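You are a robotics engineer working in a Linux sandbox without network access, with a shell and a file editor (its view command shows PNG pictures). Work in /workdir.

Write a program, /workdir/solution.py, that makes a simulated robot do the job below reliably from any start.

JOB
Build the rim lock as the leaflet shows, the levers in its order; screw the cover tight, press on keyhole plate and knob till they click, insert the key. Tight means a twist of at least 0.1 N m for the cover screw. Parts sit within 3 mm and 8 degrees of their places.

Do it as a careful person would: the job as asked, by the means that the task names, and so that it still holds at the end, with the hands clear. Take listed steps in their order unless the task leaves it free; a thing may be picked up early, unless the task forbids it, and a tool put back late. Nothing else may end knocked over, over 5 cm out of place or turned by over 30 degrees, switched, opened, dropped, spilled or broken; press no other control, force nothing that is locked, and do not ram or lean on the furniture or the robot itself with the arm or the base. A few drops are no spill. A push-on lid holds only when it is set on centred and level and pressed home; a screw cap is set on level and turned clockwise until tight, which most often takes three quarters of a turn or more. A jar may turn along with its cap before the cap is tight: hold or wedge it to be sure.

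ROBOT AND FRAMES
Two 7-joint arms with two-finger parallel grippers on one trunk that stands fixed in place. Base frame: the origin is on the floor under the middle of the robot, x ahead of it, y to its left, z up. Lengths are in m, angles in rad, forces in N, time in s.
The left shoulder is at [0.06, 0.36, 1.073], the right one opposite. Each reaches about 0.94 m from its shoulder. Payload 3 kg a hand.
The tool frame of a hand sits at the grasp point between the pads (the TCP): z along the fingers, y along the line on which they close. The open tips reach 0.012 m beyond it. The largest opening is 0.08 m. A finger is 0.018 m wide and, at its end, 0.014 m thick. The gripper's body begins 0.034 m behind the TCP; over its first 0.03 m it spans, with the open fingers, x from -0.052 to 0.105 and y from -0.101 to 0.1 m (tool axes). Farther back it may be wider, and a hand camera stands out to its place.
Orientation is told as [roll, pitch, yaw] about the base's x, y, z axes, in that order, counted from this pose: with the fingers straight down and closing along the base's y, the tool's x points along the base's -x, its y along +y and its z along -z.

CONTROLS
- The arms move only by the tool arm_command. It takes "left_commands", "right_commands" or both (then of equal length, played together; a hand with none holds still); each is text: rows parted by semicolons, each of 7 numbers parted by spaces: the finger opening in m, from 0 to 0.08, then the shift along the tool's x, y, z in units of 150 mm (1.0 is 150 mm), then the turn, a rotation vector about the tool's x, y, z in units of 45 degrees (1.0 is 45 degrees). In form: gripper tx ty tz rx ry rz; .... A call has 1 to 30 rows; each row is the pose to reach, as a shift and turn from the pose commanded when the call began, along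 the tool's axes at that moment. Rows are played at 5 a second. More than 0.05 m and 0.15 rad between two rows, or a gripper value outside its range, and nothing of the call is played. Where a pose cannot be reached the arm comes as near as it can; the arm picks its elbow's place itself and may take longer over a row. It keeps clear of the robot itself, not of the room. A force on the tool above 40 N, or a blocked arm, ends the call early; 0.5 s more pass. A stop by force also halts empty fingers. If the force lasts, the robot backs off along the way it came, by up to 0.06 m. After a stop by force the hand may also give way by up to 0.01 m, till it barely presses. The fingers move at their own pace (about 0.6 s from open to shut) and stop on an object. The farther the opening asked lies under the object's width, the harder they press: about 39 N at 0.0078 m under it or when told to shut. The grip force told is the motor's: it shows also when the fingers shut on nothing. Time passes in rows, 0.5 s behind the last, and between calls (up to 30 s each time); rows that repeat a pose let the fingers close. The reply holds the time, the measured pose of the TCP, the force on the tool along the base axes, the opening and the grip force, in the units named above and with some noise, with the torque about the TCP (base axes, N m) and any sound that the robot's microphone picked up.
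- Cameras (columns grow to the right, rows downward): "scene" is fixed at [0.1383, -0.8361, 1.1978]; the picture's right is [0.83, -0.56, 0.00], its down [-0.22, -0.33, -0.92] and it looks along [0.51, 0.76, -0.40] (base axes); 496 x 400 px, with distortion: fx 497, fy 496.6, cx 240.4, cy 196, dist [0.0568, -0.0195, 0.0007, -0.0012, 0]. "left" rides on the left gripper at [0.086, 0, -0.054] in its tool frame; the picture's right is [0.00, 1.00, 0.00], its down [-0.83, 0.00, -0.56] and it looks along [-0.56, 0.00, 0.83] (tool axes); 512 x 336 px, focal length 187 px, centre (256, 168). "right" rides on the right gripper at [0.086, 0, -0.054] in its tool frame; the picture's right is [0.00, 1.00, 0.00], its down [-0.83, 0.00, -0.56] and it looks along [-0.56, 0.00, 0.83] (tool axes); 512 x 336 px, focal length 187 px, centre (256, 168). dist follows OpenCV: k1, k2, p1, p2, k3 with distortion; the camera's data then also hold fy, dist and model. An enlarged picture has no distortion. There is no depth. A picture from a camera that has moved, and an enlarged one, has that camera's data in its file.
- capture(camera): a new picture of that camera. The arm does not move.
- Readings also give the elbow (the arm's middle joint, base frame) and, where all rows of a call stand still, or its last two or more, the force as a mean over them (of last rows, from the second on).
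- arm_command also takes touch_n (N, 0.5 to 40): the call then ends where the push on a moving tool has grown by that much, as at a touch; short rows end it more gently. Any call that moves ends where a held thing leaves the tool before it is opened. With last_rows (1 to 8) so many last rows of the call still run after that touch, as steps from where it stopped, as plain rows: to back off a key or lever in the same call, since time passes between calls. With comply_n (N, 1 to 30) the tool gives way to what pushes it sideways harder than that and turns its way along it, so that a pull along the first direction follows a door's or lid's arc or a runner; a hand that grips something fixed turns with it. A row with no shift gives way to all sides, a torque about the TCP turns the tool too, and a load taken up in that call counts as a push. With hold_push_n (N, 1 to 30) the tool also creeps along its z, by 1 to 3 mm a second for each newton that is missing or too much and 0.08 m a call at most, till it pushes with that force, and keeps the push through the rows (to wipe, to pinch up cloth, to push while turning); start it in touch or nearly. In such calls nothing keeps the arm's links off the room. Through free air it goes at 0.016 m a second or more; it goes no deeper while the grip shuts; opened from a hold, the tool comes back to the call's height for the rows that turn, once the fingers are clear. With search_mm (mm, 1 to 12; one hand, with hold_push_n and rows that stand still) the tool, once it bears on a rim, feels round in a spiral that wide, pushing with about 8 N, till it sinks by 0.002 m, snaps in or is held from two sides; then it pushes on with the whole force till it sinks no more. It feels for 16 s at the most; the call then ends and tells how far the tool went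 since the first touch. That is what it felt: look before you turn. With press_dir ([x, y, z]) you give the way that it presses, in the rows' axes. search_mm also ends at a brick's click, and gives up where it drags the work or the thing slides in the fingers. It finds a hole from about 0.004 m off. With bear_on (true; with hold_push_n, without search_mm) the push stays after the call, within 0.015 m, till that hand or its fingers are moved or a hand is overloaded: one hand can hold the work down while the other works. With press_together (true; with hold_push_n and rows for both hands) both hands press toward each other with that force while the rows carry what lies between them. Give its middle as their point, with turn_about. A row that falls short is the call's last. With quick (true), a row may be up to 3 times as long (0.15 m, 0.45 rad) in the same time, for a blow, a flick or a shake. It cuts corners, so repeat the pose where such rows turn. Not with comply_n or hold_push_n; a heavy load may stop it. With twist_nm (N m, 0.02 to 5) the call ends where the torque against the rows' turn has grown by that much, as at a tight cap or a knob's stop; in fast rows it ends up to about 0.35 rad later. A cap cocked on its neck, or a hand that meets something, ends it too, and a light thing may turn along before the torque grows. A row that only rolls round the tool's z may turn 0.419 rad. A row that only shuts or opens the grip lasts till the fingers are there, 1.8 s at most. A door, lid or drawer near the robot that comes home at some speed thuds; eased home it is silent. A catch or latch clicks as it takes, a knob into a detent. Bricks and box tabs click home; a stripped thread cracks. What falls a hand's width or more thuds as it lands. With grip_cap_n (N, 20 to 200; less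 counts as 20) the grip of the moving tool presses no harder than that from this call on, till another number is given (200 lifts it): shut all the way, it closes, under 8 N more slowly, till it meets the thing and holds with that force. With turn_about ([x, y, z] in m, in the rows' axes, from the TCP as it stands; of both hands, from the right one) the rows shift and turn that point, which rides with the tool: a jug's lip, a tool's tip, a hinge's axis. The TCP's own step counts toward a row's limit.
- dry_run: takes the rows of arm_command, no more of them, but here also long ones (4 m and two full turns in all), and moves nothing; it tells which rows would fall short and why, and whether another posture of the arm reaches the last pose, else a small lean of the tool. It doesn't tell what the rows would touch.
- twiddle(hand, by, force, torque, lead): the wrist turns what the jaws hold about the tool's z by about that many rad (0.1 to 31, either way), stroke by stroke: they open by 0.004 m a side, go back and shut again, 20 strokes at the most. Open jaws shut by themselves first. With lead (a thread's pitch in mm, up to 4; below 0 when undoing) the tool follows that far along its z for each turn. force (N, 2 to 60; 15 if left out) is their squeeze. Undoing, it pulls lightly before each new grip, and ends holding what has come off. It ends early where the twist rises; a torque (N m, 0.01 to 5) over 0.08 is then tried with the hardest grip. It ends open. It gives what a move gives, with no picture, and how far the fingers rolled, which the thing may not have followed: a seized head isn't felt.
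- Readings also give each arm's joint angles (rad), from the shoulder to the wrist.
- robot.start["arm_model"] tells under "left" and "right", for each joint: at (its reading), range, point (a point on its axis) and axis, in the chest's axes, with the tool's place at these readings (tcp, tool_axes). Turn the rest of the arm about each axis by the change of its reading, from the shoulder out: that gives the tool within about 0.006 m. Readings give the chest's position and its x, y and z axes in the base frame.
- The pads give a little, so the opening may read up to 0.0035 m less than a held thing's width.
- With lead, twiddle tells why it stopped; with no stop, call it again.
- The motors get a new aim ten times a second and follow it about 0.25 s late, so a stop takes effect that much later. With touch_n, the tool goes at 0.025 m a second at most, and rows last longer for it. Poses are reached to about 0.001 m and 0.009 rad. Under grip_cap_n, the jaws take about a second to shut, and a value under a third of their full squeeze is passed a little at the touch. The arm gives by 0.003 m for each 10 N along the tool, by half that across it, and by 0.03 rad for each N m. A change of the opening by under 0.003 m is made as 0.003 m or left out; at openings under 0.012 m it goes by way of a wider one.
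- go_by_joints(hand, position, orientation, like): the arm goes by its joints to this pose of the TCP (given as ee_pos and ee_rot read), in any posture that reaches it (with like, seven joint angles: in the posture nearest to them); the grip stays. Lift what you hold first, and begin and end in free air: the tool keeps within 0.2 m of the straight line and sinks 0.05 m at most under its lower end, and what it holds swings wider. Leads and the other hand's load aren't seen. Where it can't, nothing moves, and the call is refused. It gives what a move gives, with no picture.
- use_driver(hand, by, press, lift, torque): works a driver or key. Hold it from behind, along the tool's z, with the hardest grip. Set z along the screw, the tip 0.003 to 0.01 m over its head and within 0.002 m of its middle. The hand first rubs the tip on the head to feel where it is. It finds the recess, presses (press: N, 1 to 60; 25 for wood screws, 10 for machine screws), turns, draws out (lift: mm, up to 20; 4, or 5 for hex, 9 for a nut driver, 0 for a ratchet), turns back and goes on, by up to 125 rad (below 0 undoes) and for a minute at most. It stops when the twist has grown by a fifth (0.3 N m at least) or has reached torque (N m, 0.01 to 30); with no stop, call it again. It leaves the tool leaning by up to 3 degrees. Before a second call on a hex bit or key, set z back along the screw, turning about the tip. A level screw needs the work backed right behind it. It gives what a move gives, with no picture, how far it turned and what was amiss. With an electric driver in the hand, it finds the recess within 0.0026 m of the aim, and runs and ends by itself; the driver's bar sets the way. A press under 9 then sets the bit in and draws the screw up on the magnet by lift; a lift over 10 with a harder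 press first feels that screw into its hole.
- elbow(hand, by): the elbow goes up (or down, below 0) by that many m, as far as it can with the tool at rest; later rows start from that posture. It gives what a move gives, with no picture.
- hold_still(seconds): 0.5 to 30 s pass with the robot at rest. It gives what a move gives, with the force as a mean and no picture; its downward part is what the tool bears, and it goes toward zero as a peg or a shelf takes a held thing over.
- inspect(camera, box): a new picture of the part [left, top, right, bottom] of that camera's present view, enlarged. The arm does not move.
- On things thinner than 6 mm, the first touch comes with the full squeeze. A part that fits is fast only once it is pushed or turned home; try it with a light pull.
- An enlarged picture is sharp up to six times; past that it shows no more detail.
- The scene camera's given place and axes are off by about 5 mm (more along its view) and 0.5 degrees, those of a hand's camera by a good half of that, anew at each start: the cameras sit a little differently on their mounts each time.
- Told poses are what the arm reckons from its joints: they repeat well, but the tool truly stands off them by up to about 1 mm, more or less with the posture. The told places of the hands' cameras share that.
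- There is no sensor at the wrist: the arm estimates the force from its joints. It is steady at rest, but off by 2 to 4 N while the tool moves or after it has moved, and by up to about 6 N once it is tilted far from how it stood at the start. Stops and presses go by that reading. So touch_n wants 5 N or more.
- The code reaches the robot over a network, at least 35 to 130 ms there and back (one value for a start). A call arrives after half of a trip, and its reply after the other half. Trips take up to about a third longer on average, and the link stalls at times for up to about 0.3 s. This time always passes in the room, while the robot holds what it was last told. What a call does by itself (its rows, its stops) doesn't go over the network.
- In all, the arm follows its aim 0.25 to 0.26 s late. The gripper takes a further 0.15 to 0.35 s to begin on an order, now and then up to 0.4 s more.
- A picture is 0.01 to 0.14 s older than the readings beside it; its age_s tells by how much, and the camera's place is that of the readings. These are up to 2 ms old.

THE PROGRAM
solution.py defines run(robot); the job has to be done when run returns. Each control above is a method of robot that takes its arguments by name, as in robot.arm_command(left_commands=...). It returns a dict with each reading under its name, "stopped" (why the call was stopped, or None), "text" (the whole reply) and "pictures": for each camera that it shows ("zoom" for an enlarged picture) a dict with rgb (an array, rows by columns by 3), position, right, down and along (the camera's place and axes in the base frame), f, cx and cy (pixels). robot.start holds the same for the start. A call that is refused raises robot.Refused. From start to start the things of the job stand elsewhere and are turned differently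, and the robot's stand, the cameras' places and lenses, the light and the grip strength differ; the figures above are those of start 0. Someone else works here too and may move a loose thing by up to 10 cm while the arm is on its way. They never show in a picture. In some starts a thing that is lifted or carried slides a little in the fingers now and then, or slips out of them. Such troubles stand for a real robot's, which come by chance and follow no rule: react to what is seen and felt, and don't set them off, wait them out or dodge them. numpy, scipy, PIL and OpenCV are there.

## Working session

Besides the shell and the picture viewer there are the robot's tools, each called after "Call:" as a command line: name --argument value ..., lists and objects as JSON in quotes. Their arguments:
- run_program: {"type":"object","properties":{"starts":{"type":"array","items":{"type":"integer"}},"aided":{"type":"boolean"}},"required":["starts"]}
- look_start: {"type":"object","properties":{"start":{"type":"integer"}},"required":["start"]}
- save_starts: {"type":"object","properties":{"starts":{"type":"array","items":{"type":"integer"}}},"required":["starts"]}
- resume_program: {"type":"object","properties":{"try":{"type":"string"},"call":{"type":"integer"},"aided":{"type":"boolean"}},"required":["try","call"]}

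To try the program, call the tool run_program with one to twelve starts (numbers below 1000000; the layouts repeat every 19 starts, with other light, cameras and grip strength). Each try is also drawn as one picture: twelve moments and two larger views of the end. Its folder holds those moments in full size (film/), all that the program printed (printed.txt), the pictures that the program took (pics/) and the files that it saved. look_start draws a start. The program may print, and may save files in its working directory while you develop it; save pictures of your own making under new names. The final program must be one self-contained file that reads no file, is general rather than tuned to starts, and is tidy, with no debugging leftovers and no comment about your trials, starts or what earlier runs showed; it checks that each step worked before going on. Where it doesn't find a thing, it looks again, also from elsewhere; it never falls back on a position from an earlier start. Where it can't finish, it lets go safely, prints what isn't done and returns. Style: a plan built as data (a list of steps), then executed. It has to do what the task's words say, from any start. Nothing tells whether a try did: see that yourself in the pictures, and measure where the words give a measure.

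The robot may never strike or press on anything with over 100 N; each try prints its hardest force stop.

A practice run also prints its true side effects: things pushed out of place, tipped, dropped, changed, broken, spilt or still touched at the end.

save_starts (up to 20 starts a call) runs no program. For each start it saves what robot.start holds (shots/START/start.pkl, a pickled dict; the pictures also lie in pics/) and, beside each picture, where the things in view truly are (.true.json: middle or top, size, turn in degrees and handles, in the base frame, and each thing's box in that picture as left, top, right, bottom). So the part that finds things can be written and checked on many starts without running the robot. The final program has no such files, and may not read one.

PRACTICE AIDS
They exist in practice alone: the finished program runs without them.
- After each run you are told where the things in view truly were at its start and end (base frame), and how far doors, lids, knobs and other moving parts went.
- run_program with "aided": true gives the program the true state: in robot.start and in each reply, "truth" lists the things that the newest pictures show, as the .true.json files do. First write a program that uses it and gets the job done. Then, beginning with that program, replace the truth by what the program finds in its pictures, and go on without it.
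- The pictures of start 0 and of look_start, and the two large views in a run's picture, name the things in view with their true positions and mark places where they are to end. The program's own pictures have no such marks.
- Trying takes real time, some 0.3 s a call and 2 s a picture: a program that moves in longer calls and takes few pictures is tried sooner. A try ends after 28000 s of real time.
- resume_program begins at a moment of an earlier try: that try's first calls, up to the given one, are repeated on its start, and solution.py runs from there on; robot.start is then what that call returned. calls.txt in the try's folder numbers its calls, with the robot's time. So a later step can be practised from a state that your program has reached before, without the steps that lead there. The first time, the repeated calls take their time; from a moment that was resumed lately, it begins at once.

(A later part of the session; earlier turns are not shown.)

```bash
cd /workdir && cat src/c_vision.py && cat w/mod.py && cat w/lib0.py
```

```text
from a_geometry import *

# ----------------------------------------------------------------------------
# Finding a shape's pose from the edges in pictures
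# ----------------------------------------------------------------------------


class Picture:
    """One picture with its camera's pose; `blockers` lists the (shape, pose) pairs in the way."""

    DIRECTIONS = 12
    FAINT = 0.04

    def __init__(self, data, correction=np.eye(4)):
        self.rgb, self.focal = data["rgb"], data["f"]
        self.centre = np.array([data["cx"], data["cy"]]) - 0.5
        axes = Rotation.from_matrix(np.c_[data["right"], data["down"], data["along"]])
        self.told = pose(1000 * np.asarray(data["position"]), axes.as_matrix())
        self.camera = self.told @ correction
        self.blockers = []
        image = cv2.GaussianBlur(np.sqrt(self.rgb.astype(np.float32) + 6), (0, 0), 0.9)
        self.gx = cv2.Sobel(image, cv2.CV_32F, 1, 0, scale=1 / 8)
        self.gy = cv2.Sobel(image, cv2.CV_32F, 0, 1, scale=1 / 8)
        self._distances = None

    def pixels(self, local):
        return self.centre + self.focal * local[..., :2] / np.maximum(local[..., 2:], 1.0)

    def project(self, points):
        return self.pixels(apply(inverse(self.camera), points))

    def inside(self, pixels, border=2):
        size = np.array(self.rgb.shape[1::-1])
        return ((pixels >= border) & (pixels <= size - 1 - border)).all(-1)

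    def on_plane(self, pixels, z):
        """Where the rays through these pixels meet the level plane at height z."""
        rays = np.c_[(np.atleast_2d(pixels) - self.centre) / self.focal,
                     np.ones(len(np.atleast_2d(pixels)))] @ self.camera[:3, :3].T
        return self.camera[:3, 3] + rays * ((z - self.camera[2, 3]) / rays[:, 2:])

    def unblocked(self, points, margin=0.5):
        free = self.inside(self.project(points))
        for shape, place in self.blockers:
            back = inverse(place)
            free[free] = ~shape.hides(apply(back, points[free]),
                                      apply(back, self.camera[:3, 3]), margin)
        return free

    def edges_of(self, shape, place):
        """The shape's edge points that show here, and their normals in the picture."""
        shown = shape.seen_from(apply(inverse(place), self.camera[:3, 3]))
        shown = shown[self.unblocked(apply(place, shape.points[shown]))]
        points = shape.points[shown]
        along = (self.project(apply(place, points + 0.05 * shape.tangents[shown]))
                 - self.project(apply(place, points)))
        length = np.linalg.norm(along, axis=1)
        keep = length > 0.3 * np.max(length, initial=0)
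        return points[keep], unit(along[keep]) @ np.array([[0.0, 1.0], [-1.0, 0.0]])

    def nearest_edges(self, pixels, normals, reach):
        """Offset along each normal to the best edge within reach (px), and its strength."""
        steps = np.arange(-int(reach) - 2, int(reach) + 3)
        where = (pixels[:, None] + steps[None, :, None] * normals[:, None]).astype(np.float32)
        gx, gy = (cv2.remap(g, where[..., 0], where[..., 1], cv2.INTER_LINEAR)
                  for g in (self.gx, self.gy))
        nx, ny = normals[:, 0, None, None], normals[:, 1, None, None]
        across = np.linalg.norm(gx * nx + gy * ny, axis=2)
        along = np.linalg.norm(gx * ny - gy * nx, axis=2)[:, 1:-1]
        before, here, after = across[:, :-2], across[:, 1:-1], across[:, 2:]
        peak = (here > before) & (here >= after) & (here > self.FAINT) & (along < 0.6 * here)
        offset = steps[1:-1] + 0.5 * (before - after) / np.minimum(before - 2 * here + after, -1e-6)
        strength = np.where(peak, here / (here + 0.15), 0)
        best = (strength * np.exp(-2 * (offset / (reach + 1)) ** 2)).argmax(1)
        rows = np.arange(len(pixels))
        return offset[rows, best], strength[rows, best]

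    def edge_distances(self):
        """For each direction, a map of the distance (px) to the nearest edge of that direction."""
        if self._distances is None:
            xx, yy, xy = ((a * b).sum(2) for a, b in
                          ((self.gx, self.gx), (self.gy, self.gy), (self.gx, self.gy)))
            angle = 0.5 * np.arctan2(2 * xy, xx - yy)
            size = np.sqrt(0.5 * (xx + yy + np.hypot(xx - yy, 2 * xy)))
            floor = max(0.09, 3.5 * float(np.median(size)))
            dx, dy = ((400 * size * f(angle)).astype(np.int16) for f in (np.cos, np.sin))
            edges = cv2.Canny(dx, dy, 400 * floor, 640 * floor, L2gradient=True) > 0
            maps = []
            for k in range(self.DIRECTIONS):
                fits = edges & (np.abs(wrap(np.degrees(angle) - 180 * k / self.DIRECTIONS, 180)) < 16)
                maps.append(cv2.distanceTransform((~fits).astype(np.uint8), cv2.DIST_L2, 3))
            self._distances = np.minimum(maps, 1000)
        return self._distances


def grid(*spans):
    """All shifts on a grid; each span is (reach, step) for one axis."""
    axes = [np.arange(-(reach // step), reach // step + 1) * step for reach, step in spans]
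    shifts = np.stack(np.meshgrid(*axes, indexing="ij"), -1).reshape(-1, len(spans))
    return np.pad(shifts, ((0, 0), (0, 3 - len(spans))))


def best_guesses(pictures, shape, places, shifts, slack, count=4):
    """Tries every shift (base axes) of every place; gives the best poses that differ."""
    scores = np.zeros((len(places), len(shifts)), np.float32)
    for row, place in enumerate(places):
        total = 0
        for picture in pictures:
            points, normals = picture.edges_of(shape, place)
            every = slice(None, None, 1 + len(points) // 140)
            weight = every.step
            points, normals = points[every], normals[every]
            if not len(points):
                continue
            local = apply(inverse(picture.camera) @ place, points).astype(np.float32)
            moves = (shifts @ picture.camera[:3, :3]).astype(np.float32)
            maps = picture.edge_distances()
            which = np.round(np.arctan2(normals[:, 1], normals[:, 0]) / np.pi * len(maps))
            pixels = np.rint(picture.pixels(local + moves[:, None])).astype(np.int32)
            u = np.clip(pixels[..., 0], 0, maps.shape[2] - 1)
            v = np.clip(pixels[..., 1], 0, maps.shape[1] - 1)
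            spread = max(1.0, slack * picture.focal / np.median(local[:, 2]))
            near = 1 / (1 + (maps[which.astype(int) % len(maps), v, u] / spread) ** 2) ** 2
            scores[row] += weight * np.where(picture.inside(pixels, 0), near, 0.15).sum(1)
            total += weight * len(points)
        scores[row] /= total + 10
    guesses = []
    probe = shape.corners[:: 1 + len(shape.corners) // 20]
    for index in np.argsort(-scores, axis=None)[:400]:
        row, column = np.unravel_index(index, scores.shape)
        guess = pose(shifts[column]) @ places[row]
        if all(np.abs(apply(guess, probe) - apply(other, probe)).max() > 2.5 * slack
               for other in guesses):
            guesses.append(guess)
        if len(guesses) == count:
            break
    return guesses


class Fit:
    """A fitted pose; `share` is the part of the expected edges that was found."""

    def __init__(self, place, share, count):
        self.pose, self.share, self.count = place, share, count


def refine(pictures, shape, guess, doubt, reaches=(2.0, 1.2, 0.8, 0.5, 0.35, 0.3),
           prior=None, frame=np.eye(4)):
    """Pulls the shape onto the edges.

    `doubt` gives the spread (mm, degrees) round the prior pose, along and about the axes of
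    `frame`, which is given in the shape's frame.
    """
    anchor = (guess if prior is None else prior) @ frame
    stiffness = 1 / np.r_[doubt[:3], np.radians(doubt[3:])] ** 2
    place, back = guess @ frame, inverse(frame)
    share, count = 0.0, 0
    for reach in reaches:
        slopes, misses, weights, limits = [], [], [], []
        for picture in pictures:
            points, normals = picture.edges_of(shape, place @ back)
            if not len(points):
                continue
            points = apply(back, points)
            view = inverse(picture.camera) @ place
            local = apply(view, points)
            scale = picture.focal / local[:, 2]
            offset, strength = picture.nearest_edges(picture.pixels(local), normals,
                                                     max(1.0, reach * np.median(scale)))
            pull = np.c_[normals, -(normals * local[:, :2]).sum(1) / local[:, 2]] @ view[:3, :3]
            slopes.append(np.c_[pull, np.cross(points, pull)])
            misses.append(offset / scale)
            weights.append(strength / (0.2 ** 2 + (1.0 / scale) ** 2))
            limits.append(np.maximum(reach, 1.5 / scale))
        if not slopes:
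            return Fit(guess, 0.0, 0)
        slope, miss, weight, limit = map(np.concatenate, (slopes, misses, weights, limits))
        drift, step = to_vector(inverse(anchor) @ place), np.zeros(6)
        for _ in range(5):
            trust = weight / (1 + ((miss - slope @ step) / (0.4 * limit)) ** 2) ** 2
            step = np.linalg.solve(slope.T @ (slope * trust[:, None]) + np.diag(stiffness),
                                   slope.T @ (trust * miss) - stiffness * drift)
        place = place @ from_vector(step)
        found = (weight > 0) & (np.abs(miss - slope @ step) < 0.7 * limit)
        share, count = found.mean(), int(found.sum())
    return Fit(place @ back, share, count)


def best_fit(pictures, shape, guesses, doubt, **options):
    fits = [refine(pictures, shape, guess, doubt, **options) for guess in guesses]
    return max(fits, key=lambda fit: fit.share * fit.count / (fit.count + 20))
"""modelling helpers (development only)"""
import sys,pickle; sys.path.insert(0,'/workdir/src')
from a_geometry import *
np.set_printoptions(suppress=True,linewidth=170,precision=3)
class V:
    def __init__(s,p,blur=1.0):
        if isinstance(p,str): p=pickle.load(open(p,'rb'))
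        s.raw=p; s.rgb=p['rgb']; s.f=p['f']; s.c=np.array([p['cx']-0.5,p['cy']-0.5])
        U,_,Vt=np.linalg.svd(np.c_[p['right'],p['down'],p['along']]); s.told=pose(np.array(p['position'])*1000,U@Vt); s.T=s.told.copy()
        im=cv2.GaussianBlur(np.sqrt(s.rgb.astype(np.float32)+6),(0,0),blur)
        s.gx=cv2.Sobel(im,cv2.CV_32F,1,0,scale=1/8); s.gy=cv2.Sobel(im,cv2.CV_32F,0,1,scale=1/8)
    def pc(s,C): return s.c+s.f*C[...,:2]/C[...,2:]
    def proj(s,X): return s.pc(apply(inverse(s.T),X))
    def back(s,uv,O,z):
        M=inverse(O)@s.T; d=np.c_[(np.atleast_2d(uv)-s.c)/s.f,np.ones(len(np.atleast_2d(uv)))]@M[:3,:3].T
        return M[:3,3]+d*((z-M[2,3])/d[:,2])[:,None]
    def height(s,uv,O,xy):
        M=inverse(O)@s.T; d=M[:3,:3]@np.r_[(np.array(uv)-s.c)/s.f,1]; t=(np.array(xy)-M[:2,3])@d[:2]/(d[:2]@d[:2]); return M[:3,3]+t*d
    def search(s,uv,n,R,thr=0.04):
        R=int(np.ceil(R))+1; k=np.arange(-R,R+1)
        m=(uv[:,None]+k[None,:,None]*n[:,None]).astype(np.float32)
        gx=cv2.remap(s.gx,m[...,0],m[...,1],cv2.INTER_LINEAR); gy=cv2.remap(s.gy,m[...,0],m[...,1],cv2.INTER_LINEAR)
        gn=np.linalg.norm(gx*n[:,0,None,None]+gy*n[:,1,None,None],axis=2); gt=np.linalg.norm(gx*n[:,1,None,None]-gy*n[:,0,None,None],axis=2)
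        a,b,c=gn[:,:-2],gn[:,1:-1],gn[:,2:]
        ok=(b>a)&(b>=c)&(b>thr)&(gt[:,1:-1]<0.6*b)
        off=k[1:-1]+0.5*(a-c)/np.minimum(a-2*b+c,-1e-6)
        sc=np.where(ok,b/(b+0.25)*np.exp(-2*(off/R)**2),0); j=sc.argmax(1); i=np.arange(len(uv))
        return off[i,j],np.where(sc[i,j]>0,b[i,j]/(b[i,j]+0.15),0)
    def ortho(s,O,z,x0,x1,y0,y1,k=8,grid=10):
        X,Y=np.meshgrid(x0+(np.arange(int((x1-x0)*k)))/k,y1-(np.arange(int((y1-y0)*k)))/k)
        u=s.proj(apply(O,np.dstack([X,Y,np.full_like(X,z)]))).astype(np.float32)
        im=np.ascontiguousarray(cv2.remap(s.rgb,u[...,0],u[...,1],cv2.INTER_LINEAR)[:,:,::-1]); im=(255*(im/255.)**0.7).astype(np.uint8)
        for x in np.arange(np.ceil(x0/grid)*grid,x1,grid):
            cv2.putText(im,'%g'%x,(int((x-x0)*k)-8,12),0,0.4,(255,255,0),1)
            for y in np.arange(np.ceil(y0/grid)*grid,y1,grid):
                cv2.drawMarker(im,(int(round((x-x0)*k)),int(round((y1-y)*k))),(255,255,0),cv2.MARKER_CROSS,5)
        for y in np.arange(np.ceil(y0/grid)*grid,y1,grid): cv2.putText(im,'%g'%y,(2,int((y1-y)*k)+4),0,0.4,(255,255,0),1)
        return im
def visible(v,sh,O,occ=()):
    idx=sh.seen_from(apply(inverse(O),v.T[:3,3])); W=apply(O,sh.points[idx])
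    u=v.proj(W); h,w=v.rgb.shape[:2]; ok=(u[:,0]>3)&(u[:,1]>3)&(u[:,0]<w-4)&(u[:,1]<h-4)
    for s2,O2 in occ:
        I=inverse(O2); ok&=~s2.hides(apply(I,W),apply(I,v.T[:3,3]),0.5)
    return idx[ok]
def draw(v,sh,O,im=None,col=(0,0,255),occ=()):
    if im is None: im=np.ascontiguousarray((255*(v.rgb[:,:,::-1]/255.)**0.7).astype(np.uint8))
    for p in v.proj(apply(O,sh.points[visible(v,sh,O,occ)])): cv2.circle(im,tuple((p*8).round().astype(int)),8,col,-1,cv2.LINE_AA,3)
    return im
def bundle(build,par,free,views,posefn,x0,sig,radii=(2,1.5,1,.7,.5,.35,.25,.25,.2,.2),spacing=0.7,psig=3.0,quiet=False):
    """build(par)->dict(solids,outlines); posefn(x,i)->camera_from_object; x0 with prior sigmas sig"""
    par=dict(par); p0=np.array([par[k] for k in free],float); z0=np.r_[p0,x0]; z=z0.copy(); S=np.r_[np.full(len(free),psig),sig]; nf=len(free)
    def corners(z):
        d=build({**par,**dict(zip(free,z[:nf]))}); return np.vstack([*d.get('solids',[]),*d.get('outlines',[]),*d.get('blanks',[])]),d
    for R in radii:
        sh=Shape(**corners(z)[1],spacing=spacing); obs=[]
        for i,v in enumerate(views):
            C=posefn(z[nf:],i); v.T=np.eye(4); idx=visible(v,sh,C,getattr(v,'occ',())); P=apply(C,sh.points[idx])
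            u=v.pc(P); t=v.pc(apply(C,sh.points[idx]+0.1*sh.tangents[idx]))-u; t=unit(t); n=np.c_[-t[:,1],t[:,0]]
            px=v.f/np.median(P[:,2]); off,w=v.search(u,n,R*px); k=w>0
            obs.append((idx[k],u[k]+n[k]*off[k,None],n[k],w[k],px))
        def res(z):
            Cn=corners(z)[0]; pts=Cn[sh.ends[:,0]]*(1-sh.share)+Cn[sh.ends[:,1]]*sh.share
            return np.concatenate([((v.pc(apply(posefn(z[nf:],i),pts[o[0]]))-o[1])*o[2]).sum(1)/o[4] for i,(v,o) in enumerate(zip(views,obs))])
        w0=np.concatenate([o[3] for o in obs]); r=res(z)
        J=np.array([(res(z+1e-4*e)-r)/1e-4 for e in np.eye(len(z))]).T; d=np.zeros(len(z))
        for it in range(6):
            e=r+J@d; w=w0/(1+(e/(0.3*R))**2)**2/0.15**2
            H=J.T@(J*w[:,None])+np.diag(1/S**2); d=-np.linalg.solve(H,J.T@(w*r)+(z-z0)/S**2)
        z=z+d
    e=res(z); sd=np.sqrt(np.diag(np.linalg.inv(H)))
    if not quiet:
        print('n',len(e),'median |e|',np.median(abs(e)).round(3))
        print('  '.join('%s=%.2f%s'%(k,z[i],'?' if sd[i]>0.2 else '') for i,k in enumerate(free)))
    par.update(zip(free,z[:nf]))
    for i,v in enumerate(views): v.T=v.told.copy()
    return par,z[nf:],Shape(**build(par),spacing=spacing)
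def pad(L,ax):
    m=max(i.shape[1-ax] for i in L)
    return np.concatenate([np.pad(i,[(0,m-i.shape[0]) if ax==1 else (0,0),(0,m-i.shape[1]) if ax==0 else (0,0),(0,0)]) for i in L],ax)
def show(im,w=1500,name='v'):
    k=min(1,w/im.shape[1],1400/im.shape[0]); cv2.imwrite(f'/workdir/w/{name}.png',cv2.resize(im,None,fx=k,fy=k,interpolation=cv2.INTER_AREA))
MOUNT=pose((86.1,0,-53.6),np.array([[0,1,0],[-0.8270,0,-0.5622],[-0.5622,0,0.8270]]).T); _u,_,_v=np.linalg.svd(MOUNT[:3,:3]); MOUNT[:3,:3]=_u@_v
DR=from_vector(np.r_[0.944,1.809,3.213,np.radians([0.069,-0.115,-0.23])])
DR=from_vector(np.r_[0.966,1.565,3.146,np.radians([0.08,-0.1,-0.27])])
DL=from_vector(np.r_[2.445,1.245,5.834,np.radians([-0.04,-0.036,0.03])])
def LV(n,D,run='007'):
    v=V(f'/workdir/runs/{run}_start0/{n}.pkl'); v.told=v.told@D; v.T=v.told.copy(); return v
def fitpart(name,build,par,vs,O,fixed=(),radii=(2.5,2,2,1.5,1.5,1,1,.7,.5,.35,.25,.25,.2,.2),sig=[2,2,.15,.001,.001,.03],psig=2.0,crop=True,sv=0.1):
    n=len(vs); pf=lambda x,i:inverse(vs[i].told)@O@from_vector(x[:6])@from_vector(x[6+6*i:12+6*i])
    S=np.r_[sig,[sv,sv,sv,.0007,.0007,.0007]*n]; print('==',name)
    _,x,_=bundle(build,par,[],vs,pf,np.zeros(6+6*n),S,radii=(3,2.5,2,1.5),spacing=0.5,quiet=True); O=O@from_vector(x[:6])
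    p,x,sh=bundle(build,par,[k for k in par if k not in fixed],vs,pf,np.zeros(6+6*n),S,radii=radii[3:],spacing=0.4,psig=psig)
    W=O@from_vector(x[:6]); print('pose',W[:3,3],round(yaw_of(W),2),round(tilt_of(W),2)); ims=[]
    for i,v in enumerate(vs):
        Oi=v.T@pf(x,i); im=draw(v,sh,Oi,occ=()); u=v.proj(apply(Oi,sh.corners)); lo=np.maximum(u.min(0)-15,0).astype(int); hi=(u.max(0)+15).astype(int); ims.append(im[lo[1]:hi[1],lo[0]:hi[0]])
    return ims,W
import numpy as np, cv2, pickle, time
from scipy.spatial.transform import Rotation as Rot
R0 = np.diag([-1.0, 1.0, -1.0])
def rot_of(rpy): return Rot.from_euler('xyz', rpy).as_matrix() @ R0
def rpy_of(R): return Rot.from_matrix(R @ R0).as_euler('xyz')
class B:
    def __init__(s, robot):
        s.r = robot; s.last = robot.start
        s.cmd = {h: (np.array(s.last[h+'_ee_pos']), rot_of(s.last[h+'_ee_rot'])) for h in ('left','right')}
        s.g = {h: 0.08 for h in ('left','right')}
        s.n=0
    def pose(s,h): return np.array(s.last[h+'_ee_pos']), rot_of(s.last[h+'_ee_rot'])
    def go(s,h,p,R,g=None,step=0.04,hold=1,**kw):
        if g is not None: s.g[h]=g
        p0,Rc=s.cmd[h]; p=np.array(p,float)
        d=Rc.T@(p-p0); rv=Rot.from_matrix(Rc.T@R).as_rotvec()
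        n=max(1,int(np.ceil(max(np.linalg.norm(d)/step,np.linalg.norm(rv)/0.13))))
        rows=['%.4f '%s.g[h]+' '.join('%.5f'%v for v in np.r_[d*f/0.15,rv*f/(np.pi/4)]) for f in list(np.arange(1,n+1)/n)+[1]*hold]
        s.last=s.r.arm_command(**{h+'_commands':';'.join(rows)},**kw)
        s.cmd[h]=(p,R)
        pm,Rm=s.pose(h)
        print(h,'go',p.round(4),'err',((pm-p)*1000).round(1),np.degrees(Rot.from_matrix(Rm@R.T).as_rotvec()).round(2),s.last['stopped'])
        if s.last['stopped'] or np.linalg.norm(pm-p)>0.003: s.cmd[h]=(pm,Rm); print(s.last['text'])
        return s.last
    def save(s,name,pic):
        cv2.imwrite(name+'.png',pic['rgb'][:,:,::-1]); pickle.dump(pic,open(name+'.pkl','wb'))
    def cap(s,c,name):
        r=s.r.capture(camera=c); s.save(name,r['pictures'][c]); return r
    def zoom(s,c,box,name):
        r=s.r.inspect(camera=c,box=[int(b) for b in box]); s.save(name,r['pictures']['zoom']); return r
def tile(b,c,box,name):
    """stitch 6x zooms over box into one virtual picture"""
    x0,y0,x1,y1=box; out=None
    ys=list(range(y0,y1,54)); xs=list(range(x0,x1,83))
    for y in ys:
        for x in xs:
            xx=min(x,512-85); yy=min(y,336-56)
            p=b.r.inspect(camera=c,box=[xx,yy,xx+85,yy+56])['pictures']['zoom']
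            if out is None:
                F=186.7*6; out=dict(p); out['f']=F; out['cx']=(256-x0)*6; out['cy']=(168-y0)*6
                out['rgb']=np.zeros(((y1-y0)*6,(x1-x0)*6,3),np.uint8)
            k=F/p['f']; M=np.array([[k,0,out['cx']-k*p['cx']+0.5*k-0.5],[0,k,out['cy']-k*p['cy']+0.5*k-0.5]])
            sz=out['rgb'].shape[1::-1]
            w=cv2.warpAffine(p['rgb'],M,sz,flags=cv2.INTER_CUBIC,borderMode=cv2.BORDER_REPLICATE); m=cv2.warpAffine(np.ones(p['rgb'].shape[:2],np.uint8),M,sz,flags=cv2.INTER_NEAREST)
            out['rgb'][m>0]=w[m>0]
    b.save(name,out); return out
CAMP=np.array([0.086,0,-0.054])
def proj(p,X):
    d=np.atleast_2d(X)-p['position']; z=d@p['along']
    return np.c_[p['cx']+p['f']*(d@p['right'])/z,p['cy']+p['f']*(d@p['down'])/z]
def view(b,h,cam,rpy):
    R=rot_of(rpy); b.go(h,np.array(cam)-R@CAMP,R,hold=3)
def shoot(b,h,X,half,name):
    r=b.r.capture(camera=h); p=r['pictures'][h]
    X=np.array(X); C=np.array([[i,j,k] for i in(-1,1) for j in(-1,1) for k in(-1,1)])*half+X
    u=proj(p,C); lo=np.maximum(u.min(0),0).astype(int); hi=np.minimum(u.max(0),[512,336]).astype(int)
    o=tile(b,h,[lo[0],lo[1],hi[0],hi[1]],name)
    o['ee']=b.pose(h); o['q']=b.last[h+'_joint angles']; o['wide']=p; b.save(name,o)

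SH={'left':np.array([0.06,0.36,1.073]),'right':np.array([0.06,-0.36,1.073])}
def stretch(h,p,R):
    v=SH[h]-p; a=-v@R[:,2]
    return np.hypot(np.sqrt(v@v-a*a)-0.088,a-0.207)
def view(b,h,cam,rpy):
    R=rot_of(rpy); cam=np.array(cam)
    for k in range(40):
        p=cam-R@CAMP
        if stretch(h,p,R)<0.708: break
        o=p-SH[h]; ax=np.cross([0,0,-1],o); ax/=np.linalg.norm(ax)
        R=Rot.from_rotvec(ax*0.03).as_matrix()@R
    print('lean',k*0.03)
    b.go(h,p,R,hold=3)
```

```bash
cd /workdir && cat w/m_case.py w/m_fing.py w/m_left.py w/m_right.py; cat shots/0/pics/*scene*.true.json 2>/dev/null | head -c 5000; ls shots/0 shots/0/*
```

```text
from mod import *
par=dict(H=23,F=3,wx=75,wy=53,n0=21.5,n1=30.5,nz=7,a=-26.5,b=-1.3,c=11.4,d=33,px=-22,py=-15,pr=2.5,pt=1.7,pz=27.5,ph=30,qx=62,qy=43,qr=2.5,qt=1.7,qz=27.5,qh=30,
 gx=14,g1=15,g2=28,gr=2,gt=1.2,gz=10.5,gh=12,ax=52,ay=-41,bx=-62,by=-40,R=6.5,r=2.5,Hp=23,kx=10,ky=-38,kr=3.4,fx=-50,fy=38,fd=8,fr=2,ft=1.2,fz=7.5,fh=9,
 s0=-39.4,s1=-17.4,sy0=16,sy1=27.7,sw=1.5,sd=1,sh=7.5,t0=-44.5,t1=-41.5,ty0=16,ty1=28,th=10)
def build(p):
    globals().update(p)
    S=[box(-78,78,-56,56,0,F),box(-78,-wx,-56,56,F,H),box(-wx,wx,-56,-wy,F,H),box(-wx,n0,wy,56,F,H),box(n1,wx,wy,56,F,H),box(n0,n1,wy,56,F,nz),
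       box(wx,78,-56,a,F,H),box(wx,78,b,c,F,H),box(wx,78,d,56,F,H),
       lathe(px,py,[(pr,F),(pr,pz),(pt,ph)]),lathe(qx,qy,[(qr,F),(qr,qz),(qt,qh)]),lathe(ax,ay,[(R,F),(R,Hp)]),lathe(bx,by,[(R,F),(R,Hp)])]
    S+=[lathe(gx,y,[(gr,F),(gr,gz),(gt,gh)]) for y in (g1,g2)]
    S+=[lathe(fx+i*fd,fy+j*fd,[(fr,F),(fr,fz),(ft,fh)]) for i in(-1,1) for j in(-1,1)]
    S+=[box(x-sw,x+sw,y-sd,y+sd,F,sh) for x in(s0,s1) for y in(sy0,sy1)]+[box(t0,t1,ty0,ty1,F,th)]
    return dict(solids=S,outlines=[ring(ax,ay,r,Hp),ring(bx,by,r,Hp),ring(kx,ky,kr,F)])
if __name__=='__main__':
    vs=[V(f'/workdir/runs/006_start0/case_{i}.pkl') for i in range(5)]; O=flat(783,-74,743,-69); Cs=[]
    for v in vs:
        C0=inverse(v.told)@O
        if Cs: C0=D@C0
        _,x,_=bundle(build,par,[],[v],lambda x,i:C0@from_vector(x),np.zeros(6),[3,3,3,.01,.01,.02],radii=(6,5,4,3,2,1.5,1,.7,.5)); Cs.append(C0@from_vector(x)); print(x)
        if len(Cs)==1: D=Cs[0]@inverse(C0)
    p,x,sh=bundle(build,par,list(par),vs,lambda x,i:Cs[i]@from_vector(x[6*i:6*i+6]),np.zeros(30),[3,3,3,.01,.01,.02]*5,radii=(1,1,.7,.7,.5,.35,.25,.25,.2,.2))
    Cs=[Cs[i]@from_vector(x[6*i:6*i+6]) for i in range(5)]
    pickle.dump((p,Cs,[v.told for v in vs]),open('case.pkl','wb'))
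    from scipy.optimize import least_squares
    f=lambda z:np.concatenate([to_vector(inverse(O@from_vector(z[6:]))@v.told@from_vector(z[:6])@C)*[1,1,1,300,300,300] for v,C in zip(vs,Cs)]+[z[8:9]*10])
    r=least_squares(f,np.zeros(12)); print(r.x[:3],np.degrees(r.x[3:6]),r.x[6:9],np.degrees(r.x[9:])); print(r.fun[:30].reshape(5,6))
    v=vs[3]; show(draw(v,sh,v.T@Cs[3]),1300)
from mod import *
par=dict(w=9,z0=-5.5,zt=12.2,r=2.8,g=2.8,gd=1.7,gz=3.4,t=8.5,T=14.6,bw=8.8,by0=8.4,by1=12,bw1=10.5,bo=16,bo1=24,bz=-5.6,y0=0,w2=8.9,zt2=12.1,r2=2.8)
def rounded(x0,w,z0,zt,r): return np.vstack([[(x0,z0),(w,z0)],arc(w-r,zt-r,r,0,90,5),[(x0,zt)]])
def build(p):
    globals().update(p); S=[]
    xz=lambda o,y,s:np.c_[s*o[:,0],np.full(len(o),y),o[:,1]]
    for s in(-1,1):
        S.append(np.vstack([xz(rounded(g,w,gz+g,zt,r),y0,s),xz(rounded(0,w,gz,zt,r),gd,s)]))
        S.append(np.vstack([xz(rectangle(g,w,z0,gz-g),y0,s),xz(rectangle(0,w,z0,gz),gd,s)]))
    o=rounded(0,w,z0,zt,r)[1:-1]; S.append(np.vstack([xz(o,y,s) for y in(gd,t) for s in(-1,1)]))
    o=rounded(0,w2,bz,zt2,r2)[1:-1]; S.append(np.vstack([xz(o,y,s) for y in(t,T) for s in(-1,1)]))
    S.append(np.vstack([at_height(rectangle(-bw,bw,by0,bo),bz),at_height(rectangle(-bw1,bw1,by1,bo1),-24)]))
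    return dict(solids=S)
if __name__=='__main__':
  for h in ['right','left']:
    d='/workdir/runs/007_start0/'; vs=[];F=[]
    for n,s in [('80_-1',-1),('80_1',1),('50_-1',-1),('50_1',1),('20_0',1),('20_0',-1)]:
        v=V(d+f'fing_{h}_{n}.pkl'); vs.append(v); F.append(turn('z',90-90*s)@shift(y=v.raw['w']*500))
    if h=='right':
        pf=lambda x,i:inverse(MOUNT@DR@from_vector(x))@F[i]
        p,x,sh=bundle(build,par,[k for k in par],vs,pf,np.zeros(6),[.3,.5,.3,.0005,.0005,.0005],radii=(1,1,.7,.7,.5,.35,.25,.25,.2,.2),spacing=0.4); print(x[:3],np.degrees(x[3:]))
        _,x2,_=bundle(build,p,[],vs,pf,x,[3,3,3,.01,.01,.01],radii=(.5,.35,.25,.25,.2,.2),spacing=0.4); print(x2[:3],np.degrees(x2[3:]))
        _,x2,_=bundle(build,p,[],vs[:2],pf,x,[3,3,3,.01,.01,.01],radii=(.5,.35,.25,.25,.2,.2),spacing=0.4); print(x2[:3],np.degrees(x2[3:]))
        show(pad([draw(vs[i],sh,vs[i].T@pf(x,i)) for i in(0,1,4)],1)); pickle.dump(p,open('fing.pkl','wb'))
    else:
        pf=lambda x,i:inverse(MOUNT@from_vector(x))@F[i]
        _,x,_=bundle(build,p,[],vs,pf,np.zeros(6),[3,3,3,.005,.005,.005],radii=(6,5,4,3,3,2,2,1.5,1,1,.7,.7,.5,.35,.25,.25,.2,.2),spacing=0.4); print(x[:3],np.degrees(x[3:]))
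        show(pad([draw(vs[i],sh,vs[i].T@pf(x,i)) for i in(0,1,4)],1),name='v2')
from mod import *
G=type('G',(),{})
def ns(p): g=G(); g.__dict__.update(p); return g
def lever(p):
    g=ns(p); o=np.vstack([arc(0,0,g.R,108,252,9),[(g.x1,-g.W),(g.x3,-g.W),(g.L,-g.y3),(g.L,g.y2),(g.x2,g.W),(g.x1,g.W)]])
    return dict(solids=[prism(o,0,g.t)],outlines=[ring(0,0,g.r,g.t),at_height(rectangle(g.a0,g.a1,-g.pw,g.pw),g.t),at_height(rectangle(g.b0,g.b1,-g.pw,g.pw),g.t),at_height([(g.c0,-9),(g.c0,9),(g.c1,9),(g.c1,-9)],g.t)])
def bolt(p):
    g=ns(p); return dict(solids=[box(g.x0,g.x1,-g.w,g.w,0,g.t),box(g.x1,g.x2,-g.W,g.W,0,g.H),lathe(g.sx,0,[(g.sr,g.t),(g.sr,g.sz),(g.st,g.sh)])],outlines=[at_height(rectangle(g.a0,g.a1,-g.aw,g.aw),g.t)])
def latch(p):
    g=ns(p); return dict(solids=[box(g.x0,g.x1,-g.w,g.w,0,g.t),prism([(g.x1,-g.W),(g.x2,-g.W),(g.x3,g.y3),(g.x3,g.W),(g.x1,g.W)],0,g.H),lathe(g.sx,0,[(g.sr,g.t),(g.sr,g.sz),(g.st,g.sh)]),box(g.l0,g.l1,g.W,g.ly,0,g.lh)])
def fol(p):
    g=ns(p); return dict(solids=[lathe(0,0,[(g.R,0),(g.R,g.H)]),box(-g.w,g.w,g.y0,-7,g.z0,g.t),lathe(0,g.sy,[(g.sr,g.t),(g.sr,g.sz),(g.st,g.sh)])],outlines=[at_height(rectangle(-g.a,g.a,-g.a,g.a),g.H)])
def link(p):
    g=ns(p); return dict(solids=[prism(np.vstack([arc(g.L,0,g.R,-90,90,9),arc(-g.L,0,g.R,90,270,9)]),0,g.t)],outlines=[ring(g.h,0,g.r,g.t),ring(-g.h,0,g.r,g.t)])
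if __name__=='__main__':
    R=[]
    i,_=fitpart('lever',lever,dict(R=8,x1=14,W=13,x3=52,L=62,y3=9,y2=8.5,x2=57,t=3.2,r=3.1,a0=33.3,a1=38.6,b0=47.1,b1=53,pw=3.1,c0=6,c1=25),[LV(f'red_{i}',DL) for i in range(3)]+[LV('tray_side',DL,'006')],flat(678,149,755.8,-101)@shift(-25.6,-0.3),sig=[2,2,.5,.001,.001,.03]); R.append(i[:2])
    i,_=fitpart('bolt',bolt,dict(x0=-42,x1=48,w=9,t=3,x2=78,W=12,H=20,sx=13.8,sr=2,sz=18,st=1.2,sh=20,a0=-38,a1=-19,aw=3.1),[LV(f'bolt_{i}',DL) for i in range(2)]+[LV('bolts_top',DL,'006'),LV('bolts_side',DL,'006')],flat(858,135,740,-96)@shift(-16.6,-1),fixed=['x0']); R.append(i[:2])
    i,_=fitpart('latch',latch,dict(x0=-12,x1=52,w=4,t=8,x2=82,W=10,x3=91,y3=7,H=19,sx=-8,sr=2,sz=16,st=1.2,sh=18,l0=71,l1=75.5,ly=15,lh=18),[LV(f'latch_{i}',DL) for i in range(3)]+[LV('bolts_top',DL,'006')],flat(845,304,740,-95)@shift(-38.2,-3),fixed=['x0']); R.append(i[:2])
    i,_=fitpart('fol',fol,dict(R=9,H=20,w=3.5,y0=-20,z0=0,t=8,sy=-16,sr=2,sz=16,st=1.2,sh=18,a=4.3),[LV(f'fol_{i}',DL) for i in range(3)]+[LV('fol_side',DL,'006')],flat(657,389,740,-71)@shift(1,4.7),fixed=['z0']); R[0]+=i[:2]
    i,_=fitpart('link',link,dict(L=21,R=6,t=4,h=21,r=2.5),[LV(f'link_{i}',DR) for i in range(3)]+[LV('rackB_top',DR,'006')],flat(785,-282,756,-92)@shift(-.7,0),sig=[2,2,.5,.001,.001,.03])
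    show(pad([pad(r,1) for r in R],0),1400)
from mod import *
from m_left import ns
RK=flat(784.98,-281.45,739.8,-91.84)
def rack(p):
    g=ns(p); return dict(solids=[box(-g.w,g.w,g.y0,g.y1,0,g.t),box(-g.kw,g.kw,g.k0,g.k1,g.t,g.kh),box(-g.kw,g.kw,g.s0,g.s1,g.t,g.sh)])
def snib(p):
    g=ns(p); return dict(solids=[box(-g.w,g.w,g.y0,g.y1,0,g.H),box(-g.n,g.n,g.y1,g.y2,g.nz,g.nH),box(-g.W,g.W,g.y2,g.y3,g.bz,g.bH)])
def rr(x0,x1,y0,y1,r,n=6): return np.vstack([arc(x1-r,y1-r,r,0,90,n),arc(x0+r,y1-r,r,90,180,n),arc(x0+r,y0+r,r,180,270,n),arc(x1-r,y0+r,r,270,360,n)])
def plate(p):
    g=ns(p); return dict(solids=[prism(rr(-g.w,g.w,g.y0,g.y1,g.R),0,g.t)],outlines=[at_height(np.vstack([arc(0,0,g.r,-55,235,16),[(-g.sw,g.sy),(g.sw,g.sy)]]),g.t),ring(g.h,0,g.hr,g.t),ring(-g.h,0,g.hr,g.t)])
ZK=[20,22,25,29,33,37,41,44,46]
def knob(p):
    g=ns(p); e=lambda a:(g.R*np.cos(a),g.zc+g.b*np.sin(a))
    return dict(solids=[lathe(0,0,[(g.r,0),(g.r,g.zc-8)]),lathe(0,0,[e(a) for a in np.radians([-70,-55,-40,-27,-13,0,13,27,40,55,70,85])],32)])
def key(p):
    g=ns(p); yz=lambda o,x:np.c_[np.full(len(o),x),o]
    return dict(solids=[lathe(0,0,[(g.r,0),(g.r,g.zc-g.R+1)]),np.vstack([yz(arc(0,g.zc,g.R),x) for x in(-g.t,g.t)])],outlines=[yz(arc(0,g.zc,g.h),x) for x in(-g.t,g.t)],blanks=[box(-20,20,-18,18,-5,22)])
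def spindle(p):
    g=ns(p); return dict(solids=[box(-g.w,g.w,-g.w,g.w,0,g.H)],blanks=[box(-20,20,-18,18,-5,22)])
def screw(p):
    g=ns(p); return dict(solids=[lathe(0,0,[(g.R,0),(g.R,g.z),(g.r,g.H)])],outlines=[ring(0,0,g.c,g.H)])
def rose(p):
    g=ns(p); return dict(solids=[lathe(0,0,[(g.R,0),(g.R,g.z0),(g.r1,6.5),(g.r2,g.H)],32)],outlines=[ring(0,0,g.r,g.H)])
def cover(p):
    g=ns(p); return dict(solids=[prism(rr(-78,78,-g.W,g.W,1.5,3),0,g.t),box(g.x0,g.x1,g.y0,g.y1,g.t,g.H)]+[lathe(10+s*g.pd,-38,[(g.pr,g.t),(g.pr,g.pz),(g.pt,g.ph)]) for s in(-1,1)],
      outlines=[ring(-22,-14,g.a,g.t),ring(62,44,g.b,g.t),ring(52,-41,g.c,g.t),ring(-62,-40,g.d,g.t),ring(-50,38,g.e,g.t),at_height(np.vstack([arc(10,-38,g.r,-55,235,16),[(10-g.sw,g.sy),(10+g.sw,g.sy)]]),g.t)])
if __name__=='__main__':
    R=[];rel=lambda W:print('   in rack',(inverse(RK)@W)[:3,3],round(yaw_of(inverse(RK)@W),2))
    Z=[2,2,.5,.001,.001,.03];L=lambda n,k:[LV(f'{n}_{i}',DR) for i in range(k)]; o=lambda n:LV(n,DR,'006')
    i,W=fitpart('rack',rack,dict(w=55,y0=-218,y1=70,t=8,kw=50,k0=-140,k1=-104,kh=30,s0=-194,s1=-170,sh=20),[o('rack_side'),o('rackA_top'),o('rackB_top'),*L('screws',3),*L('key',3)],RK,sig=[.2,.05,.1,.001,.001,.01],radii=(1,)*5+(.7,.5,.35,.3));rel(W)
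    i,W=fitpart('snib',snib,dict(w=8,y0=-10,y1=-1.5,H=20,n=4,y2=3,nz=6,nH=20,W=8,y3=10,bz=0,bH=20),L('snib',3)+[o('rack_side'),o('rackB_top')],RK@shift(31,44,8),fixed=['y0'],sig=[2,2,.15,.001,.001,.03]); R+=i[:2];rel(W)
    i,W=fitpart('plate',plate,dict(w=14,y0=-17,y1=11,R=8,t=6,r=3.5,sw=2,sy=-13.2,h=9,hr=1.9),L('plate',4)+[o('rack_side'),o('rackA_top')],RK@shift(34.4,-50.5,16),sig=Z); R+=i[:2];rel(W)
    i,W=fitpart('knob',knob,dict(r=9,R=22.5,zc=30,b=15),L('knob',3)+[o('rack_side')],RK@shift(-27,-53.5,8),radii=(3,3,3,4,4,3,3,2,2,1.5,1,.7,.5,.5),sig=[2,2,.15,.001,.001,.001]); R+=i[:2];rel(W)
    R2=[]
    i,W=fitpart('key',key,dict(r=3,zc=64,R=13,t=2.5,h=6.5),L('key',3)+[o('rackA_top')],RK@shift(37.3,-117,8)@turn('x',3),sig=[2,2,.15,.03,.03,.03]); R2+=i[:2];rel(W); print(to_vector(inverse(RK)@W))
    i,W=fitpart('spindle',spindle,dict(w=4,H=50),L('spindle',2)+[o('rack_side'),o('rackA_top')],RK@shift(-35,-121,8),sig=[2,2,.15,.005,.005,.03]); R2+=i[:1];rel(W)
    for s in(-1,1):
        i,W=fitpart('screw',screw,dict(R=5.5,z=2.5,r=4.5,H=4,c=3),L('screws',3)+[o('rack_side')]*(s>0),RK@shift(36*s,-182,20),sig=[2,2,.15,.001,.001,.001],radii=(1.5,)*4+(1,1,.7,.5,.35,.25,.2)); R2+=i[:2];rel(W)
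    i,W=fitpart('rose',rose,dict(R=16.5,z0=4,r1=14,r2=8,H=9,r=6.2),[LV(f'rose_{i}',DL) for i in range(3)]+[LV('tray_top',DL,'006')],flat(646.5,261,747.3,-101),sig=[2,2,.15,.001,.001,.001]); R2+=i[:2]
    i,W=fitpart('cover',cover,dict(W=56,t=3,x0=-14,x1=34,y0=-3,y1=11,H=13,pd=9,pr=1.6,pz=5,pt=1,ph=6.5,a=3.1,b=3.1,c=3.1,d=3.1,e=6.4,r=3.5,sw=2,sy=-51),L('cover',3)+[o('cover_top')],flat(698,-454,739.8,-82))
    show(pad([pad(R,1),pad(R2,1)],0),1500)
{"time_s": 0.0, "things": [{"name": "rim lock case", "centre": [0.783, -0.074, 0.758], "size": [0.156, 0.112, 0.03], "yaw": -69.0, "tilt": 0, "foot_top_z": [0.743, 0.773], "box": [245, 182, 332, 226]}, {"name": "dead bolt", "centre": [0.858, 0.135, 0.75], "size": [0.12, 0.024, 0.02], "yaw": -96.0, "tilt": 0, "foot_top_z": [0.74, 0.76], "box": [246, 166, 276, 183]}, {"name": "red lever", "centre": [0.678, 0.149, 0.757], "size": [0.07, 0.026, 0.003], "yaw": -101.0, "tilt": 0, "foot_top_z": [0.756, 0.759], "box": [190, 175, 206, 186]}, {"name": "yellow lever", "centre": [0.755, 0.239, 0.757], "size": [0.07, 0.026, 0.003], "yaw": -101.0, "tilt": 0, "foot_top_z": [0.756, 0.759], "box": [199, 159, 214, 169]}, {"name": "green lever", "centre": [0.621, 0.16, 0.757], "size": [0.07, 0.026, 0.003], "yaw": -101.0, "tilt": 0, "foot_top_z": [0.756, 0.759], "box": [167, 178, 183, 190]}, {"name": "blue lever", "centre": [0.698, 0.251, 0.757], "size": [0.07, 0.026, 0.003], "yaw": -101.0, "tilt": 0, "foot_top_z": [0.756, 0.759], "box": [178, 162, 193, 172]}, {"name": "white lever", "centre": [0.735, 0.137, 0.757], "size": [0.07, 0.026, 0.003], "yaw": -101.0, "tilt": 0, "foot_top_z": [0.756, 0.759], "box": [212, 172, 229, 183]}, {"name": "bevelled latch", "centre": [0.845, 0.304, 0.749], "size": [0.103, 0.025, 0.019], "yaw": -95.0, "tilt": 0, "foot_top_z":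 [0.74, 0.759], "box": [212, 148, 232, 162]}, {"name": "brass follower", "centre": [0.657, 0.389, 0.75], "size": [0.018, 0.029, 0.02], "yaw": -71.0, "tilt": 0, "foot_top_z": [0.74, 0.76], "box": [143, 153, 153, 163]}, {"name": "latch spring", "centre": [0.83, -0.258, 0.759], "size": [0.026, 0.008, 0.008], "yaw": -92.0, "tilt": 0, "foot_top_z": [0.755, 0.763], "box": [360, 223, 373, 231]}, {"name": "copper link", "centre": [0.785, -0.282, 0.758], "size": [0.054, 0.012, 0.004], "yaw": -92.0, "tilt": 0, "foot_top_z": [0.756, 0.76], "box": [348, 232, 371, 246]}, {"name": "snib slide", "centre": [0.828, -0.314, 0.758], "size": [0.016, 0.02, 0.02], "yaw": -92.0, "tilt": 0, "foot_top_z": [0.748, 0.768], "box": [380, 232, 395, 247]}, {"name": "black lock cover", "centre": [0.698, -0.454, 0.746], "size": [0.156, 0.112, 0.013], "yaw": -82.0, "tilt": 0, "foot_top_z": [0.74, 0.753], "box": [338, 273, 470, 351]}, {"name": "square spindle", "centre": [0.664, -0.242, 0.773], "size": [0.008, 0.008, 0.05], "yaw": -92.0, "tilt": 0, "foot_top_z": [0.748, 0.798], "box": [294, 226, 300, 243]}, {"name": "brass rose", "centre": [0.646, 0.261, 0.752], "size": [0.034, 0.032, 0.009], "yaw": -101.0, "tilt": 0, "foot_top_z": [0.748, 0.757], "box": [157, 168, 171, 175]}, {"name": "long door key", "centre": [0.664, -0.315, 0.786], "size": [0.006, 0.026, 0.076], "yaw": -92.0, "tilt": 3, "foot_top_z": [0.747, 0.825], "box": [318, 230, 332, 260]}]}shots/0/start.pkl

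shots/0:
pics
start.pkl

shots/0/pics:
000_left.json
000_left.png
000_left.true.json
000_right.json
000_right.png
000_right.true.json
000_scene.json
000_scene.png
000_scene.true.json
```

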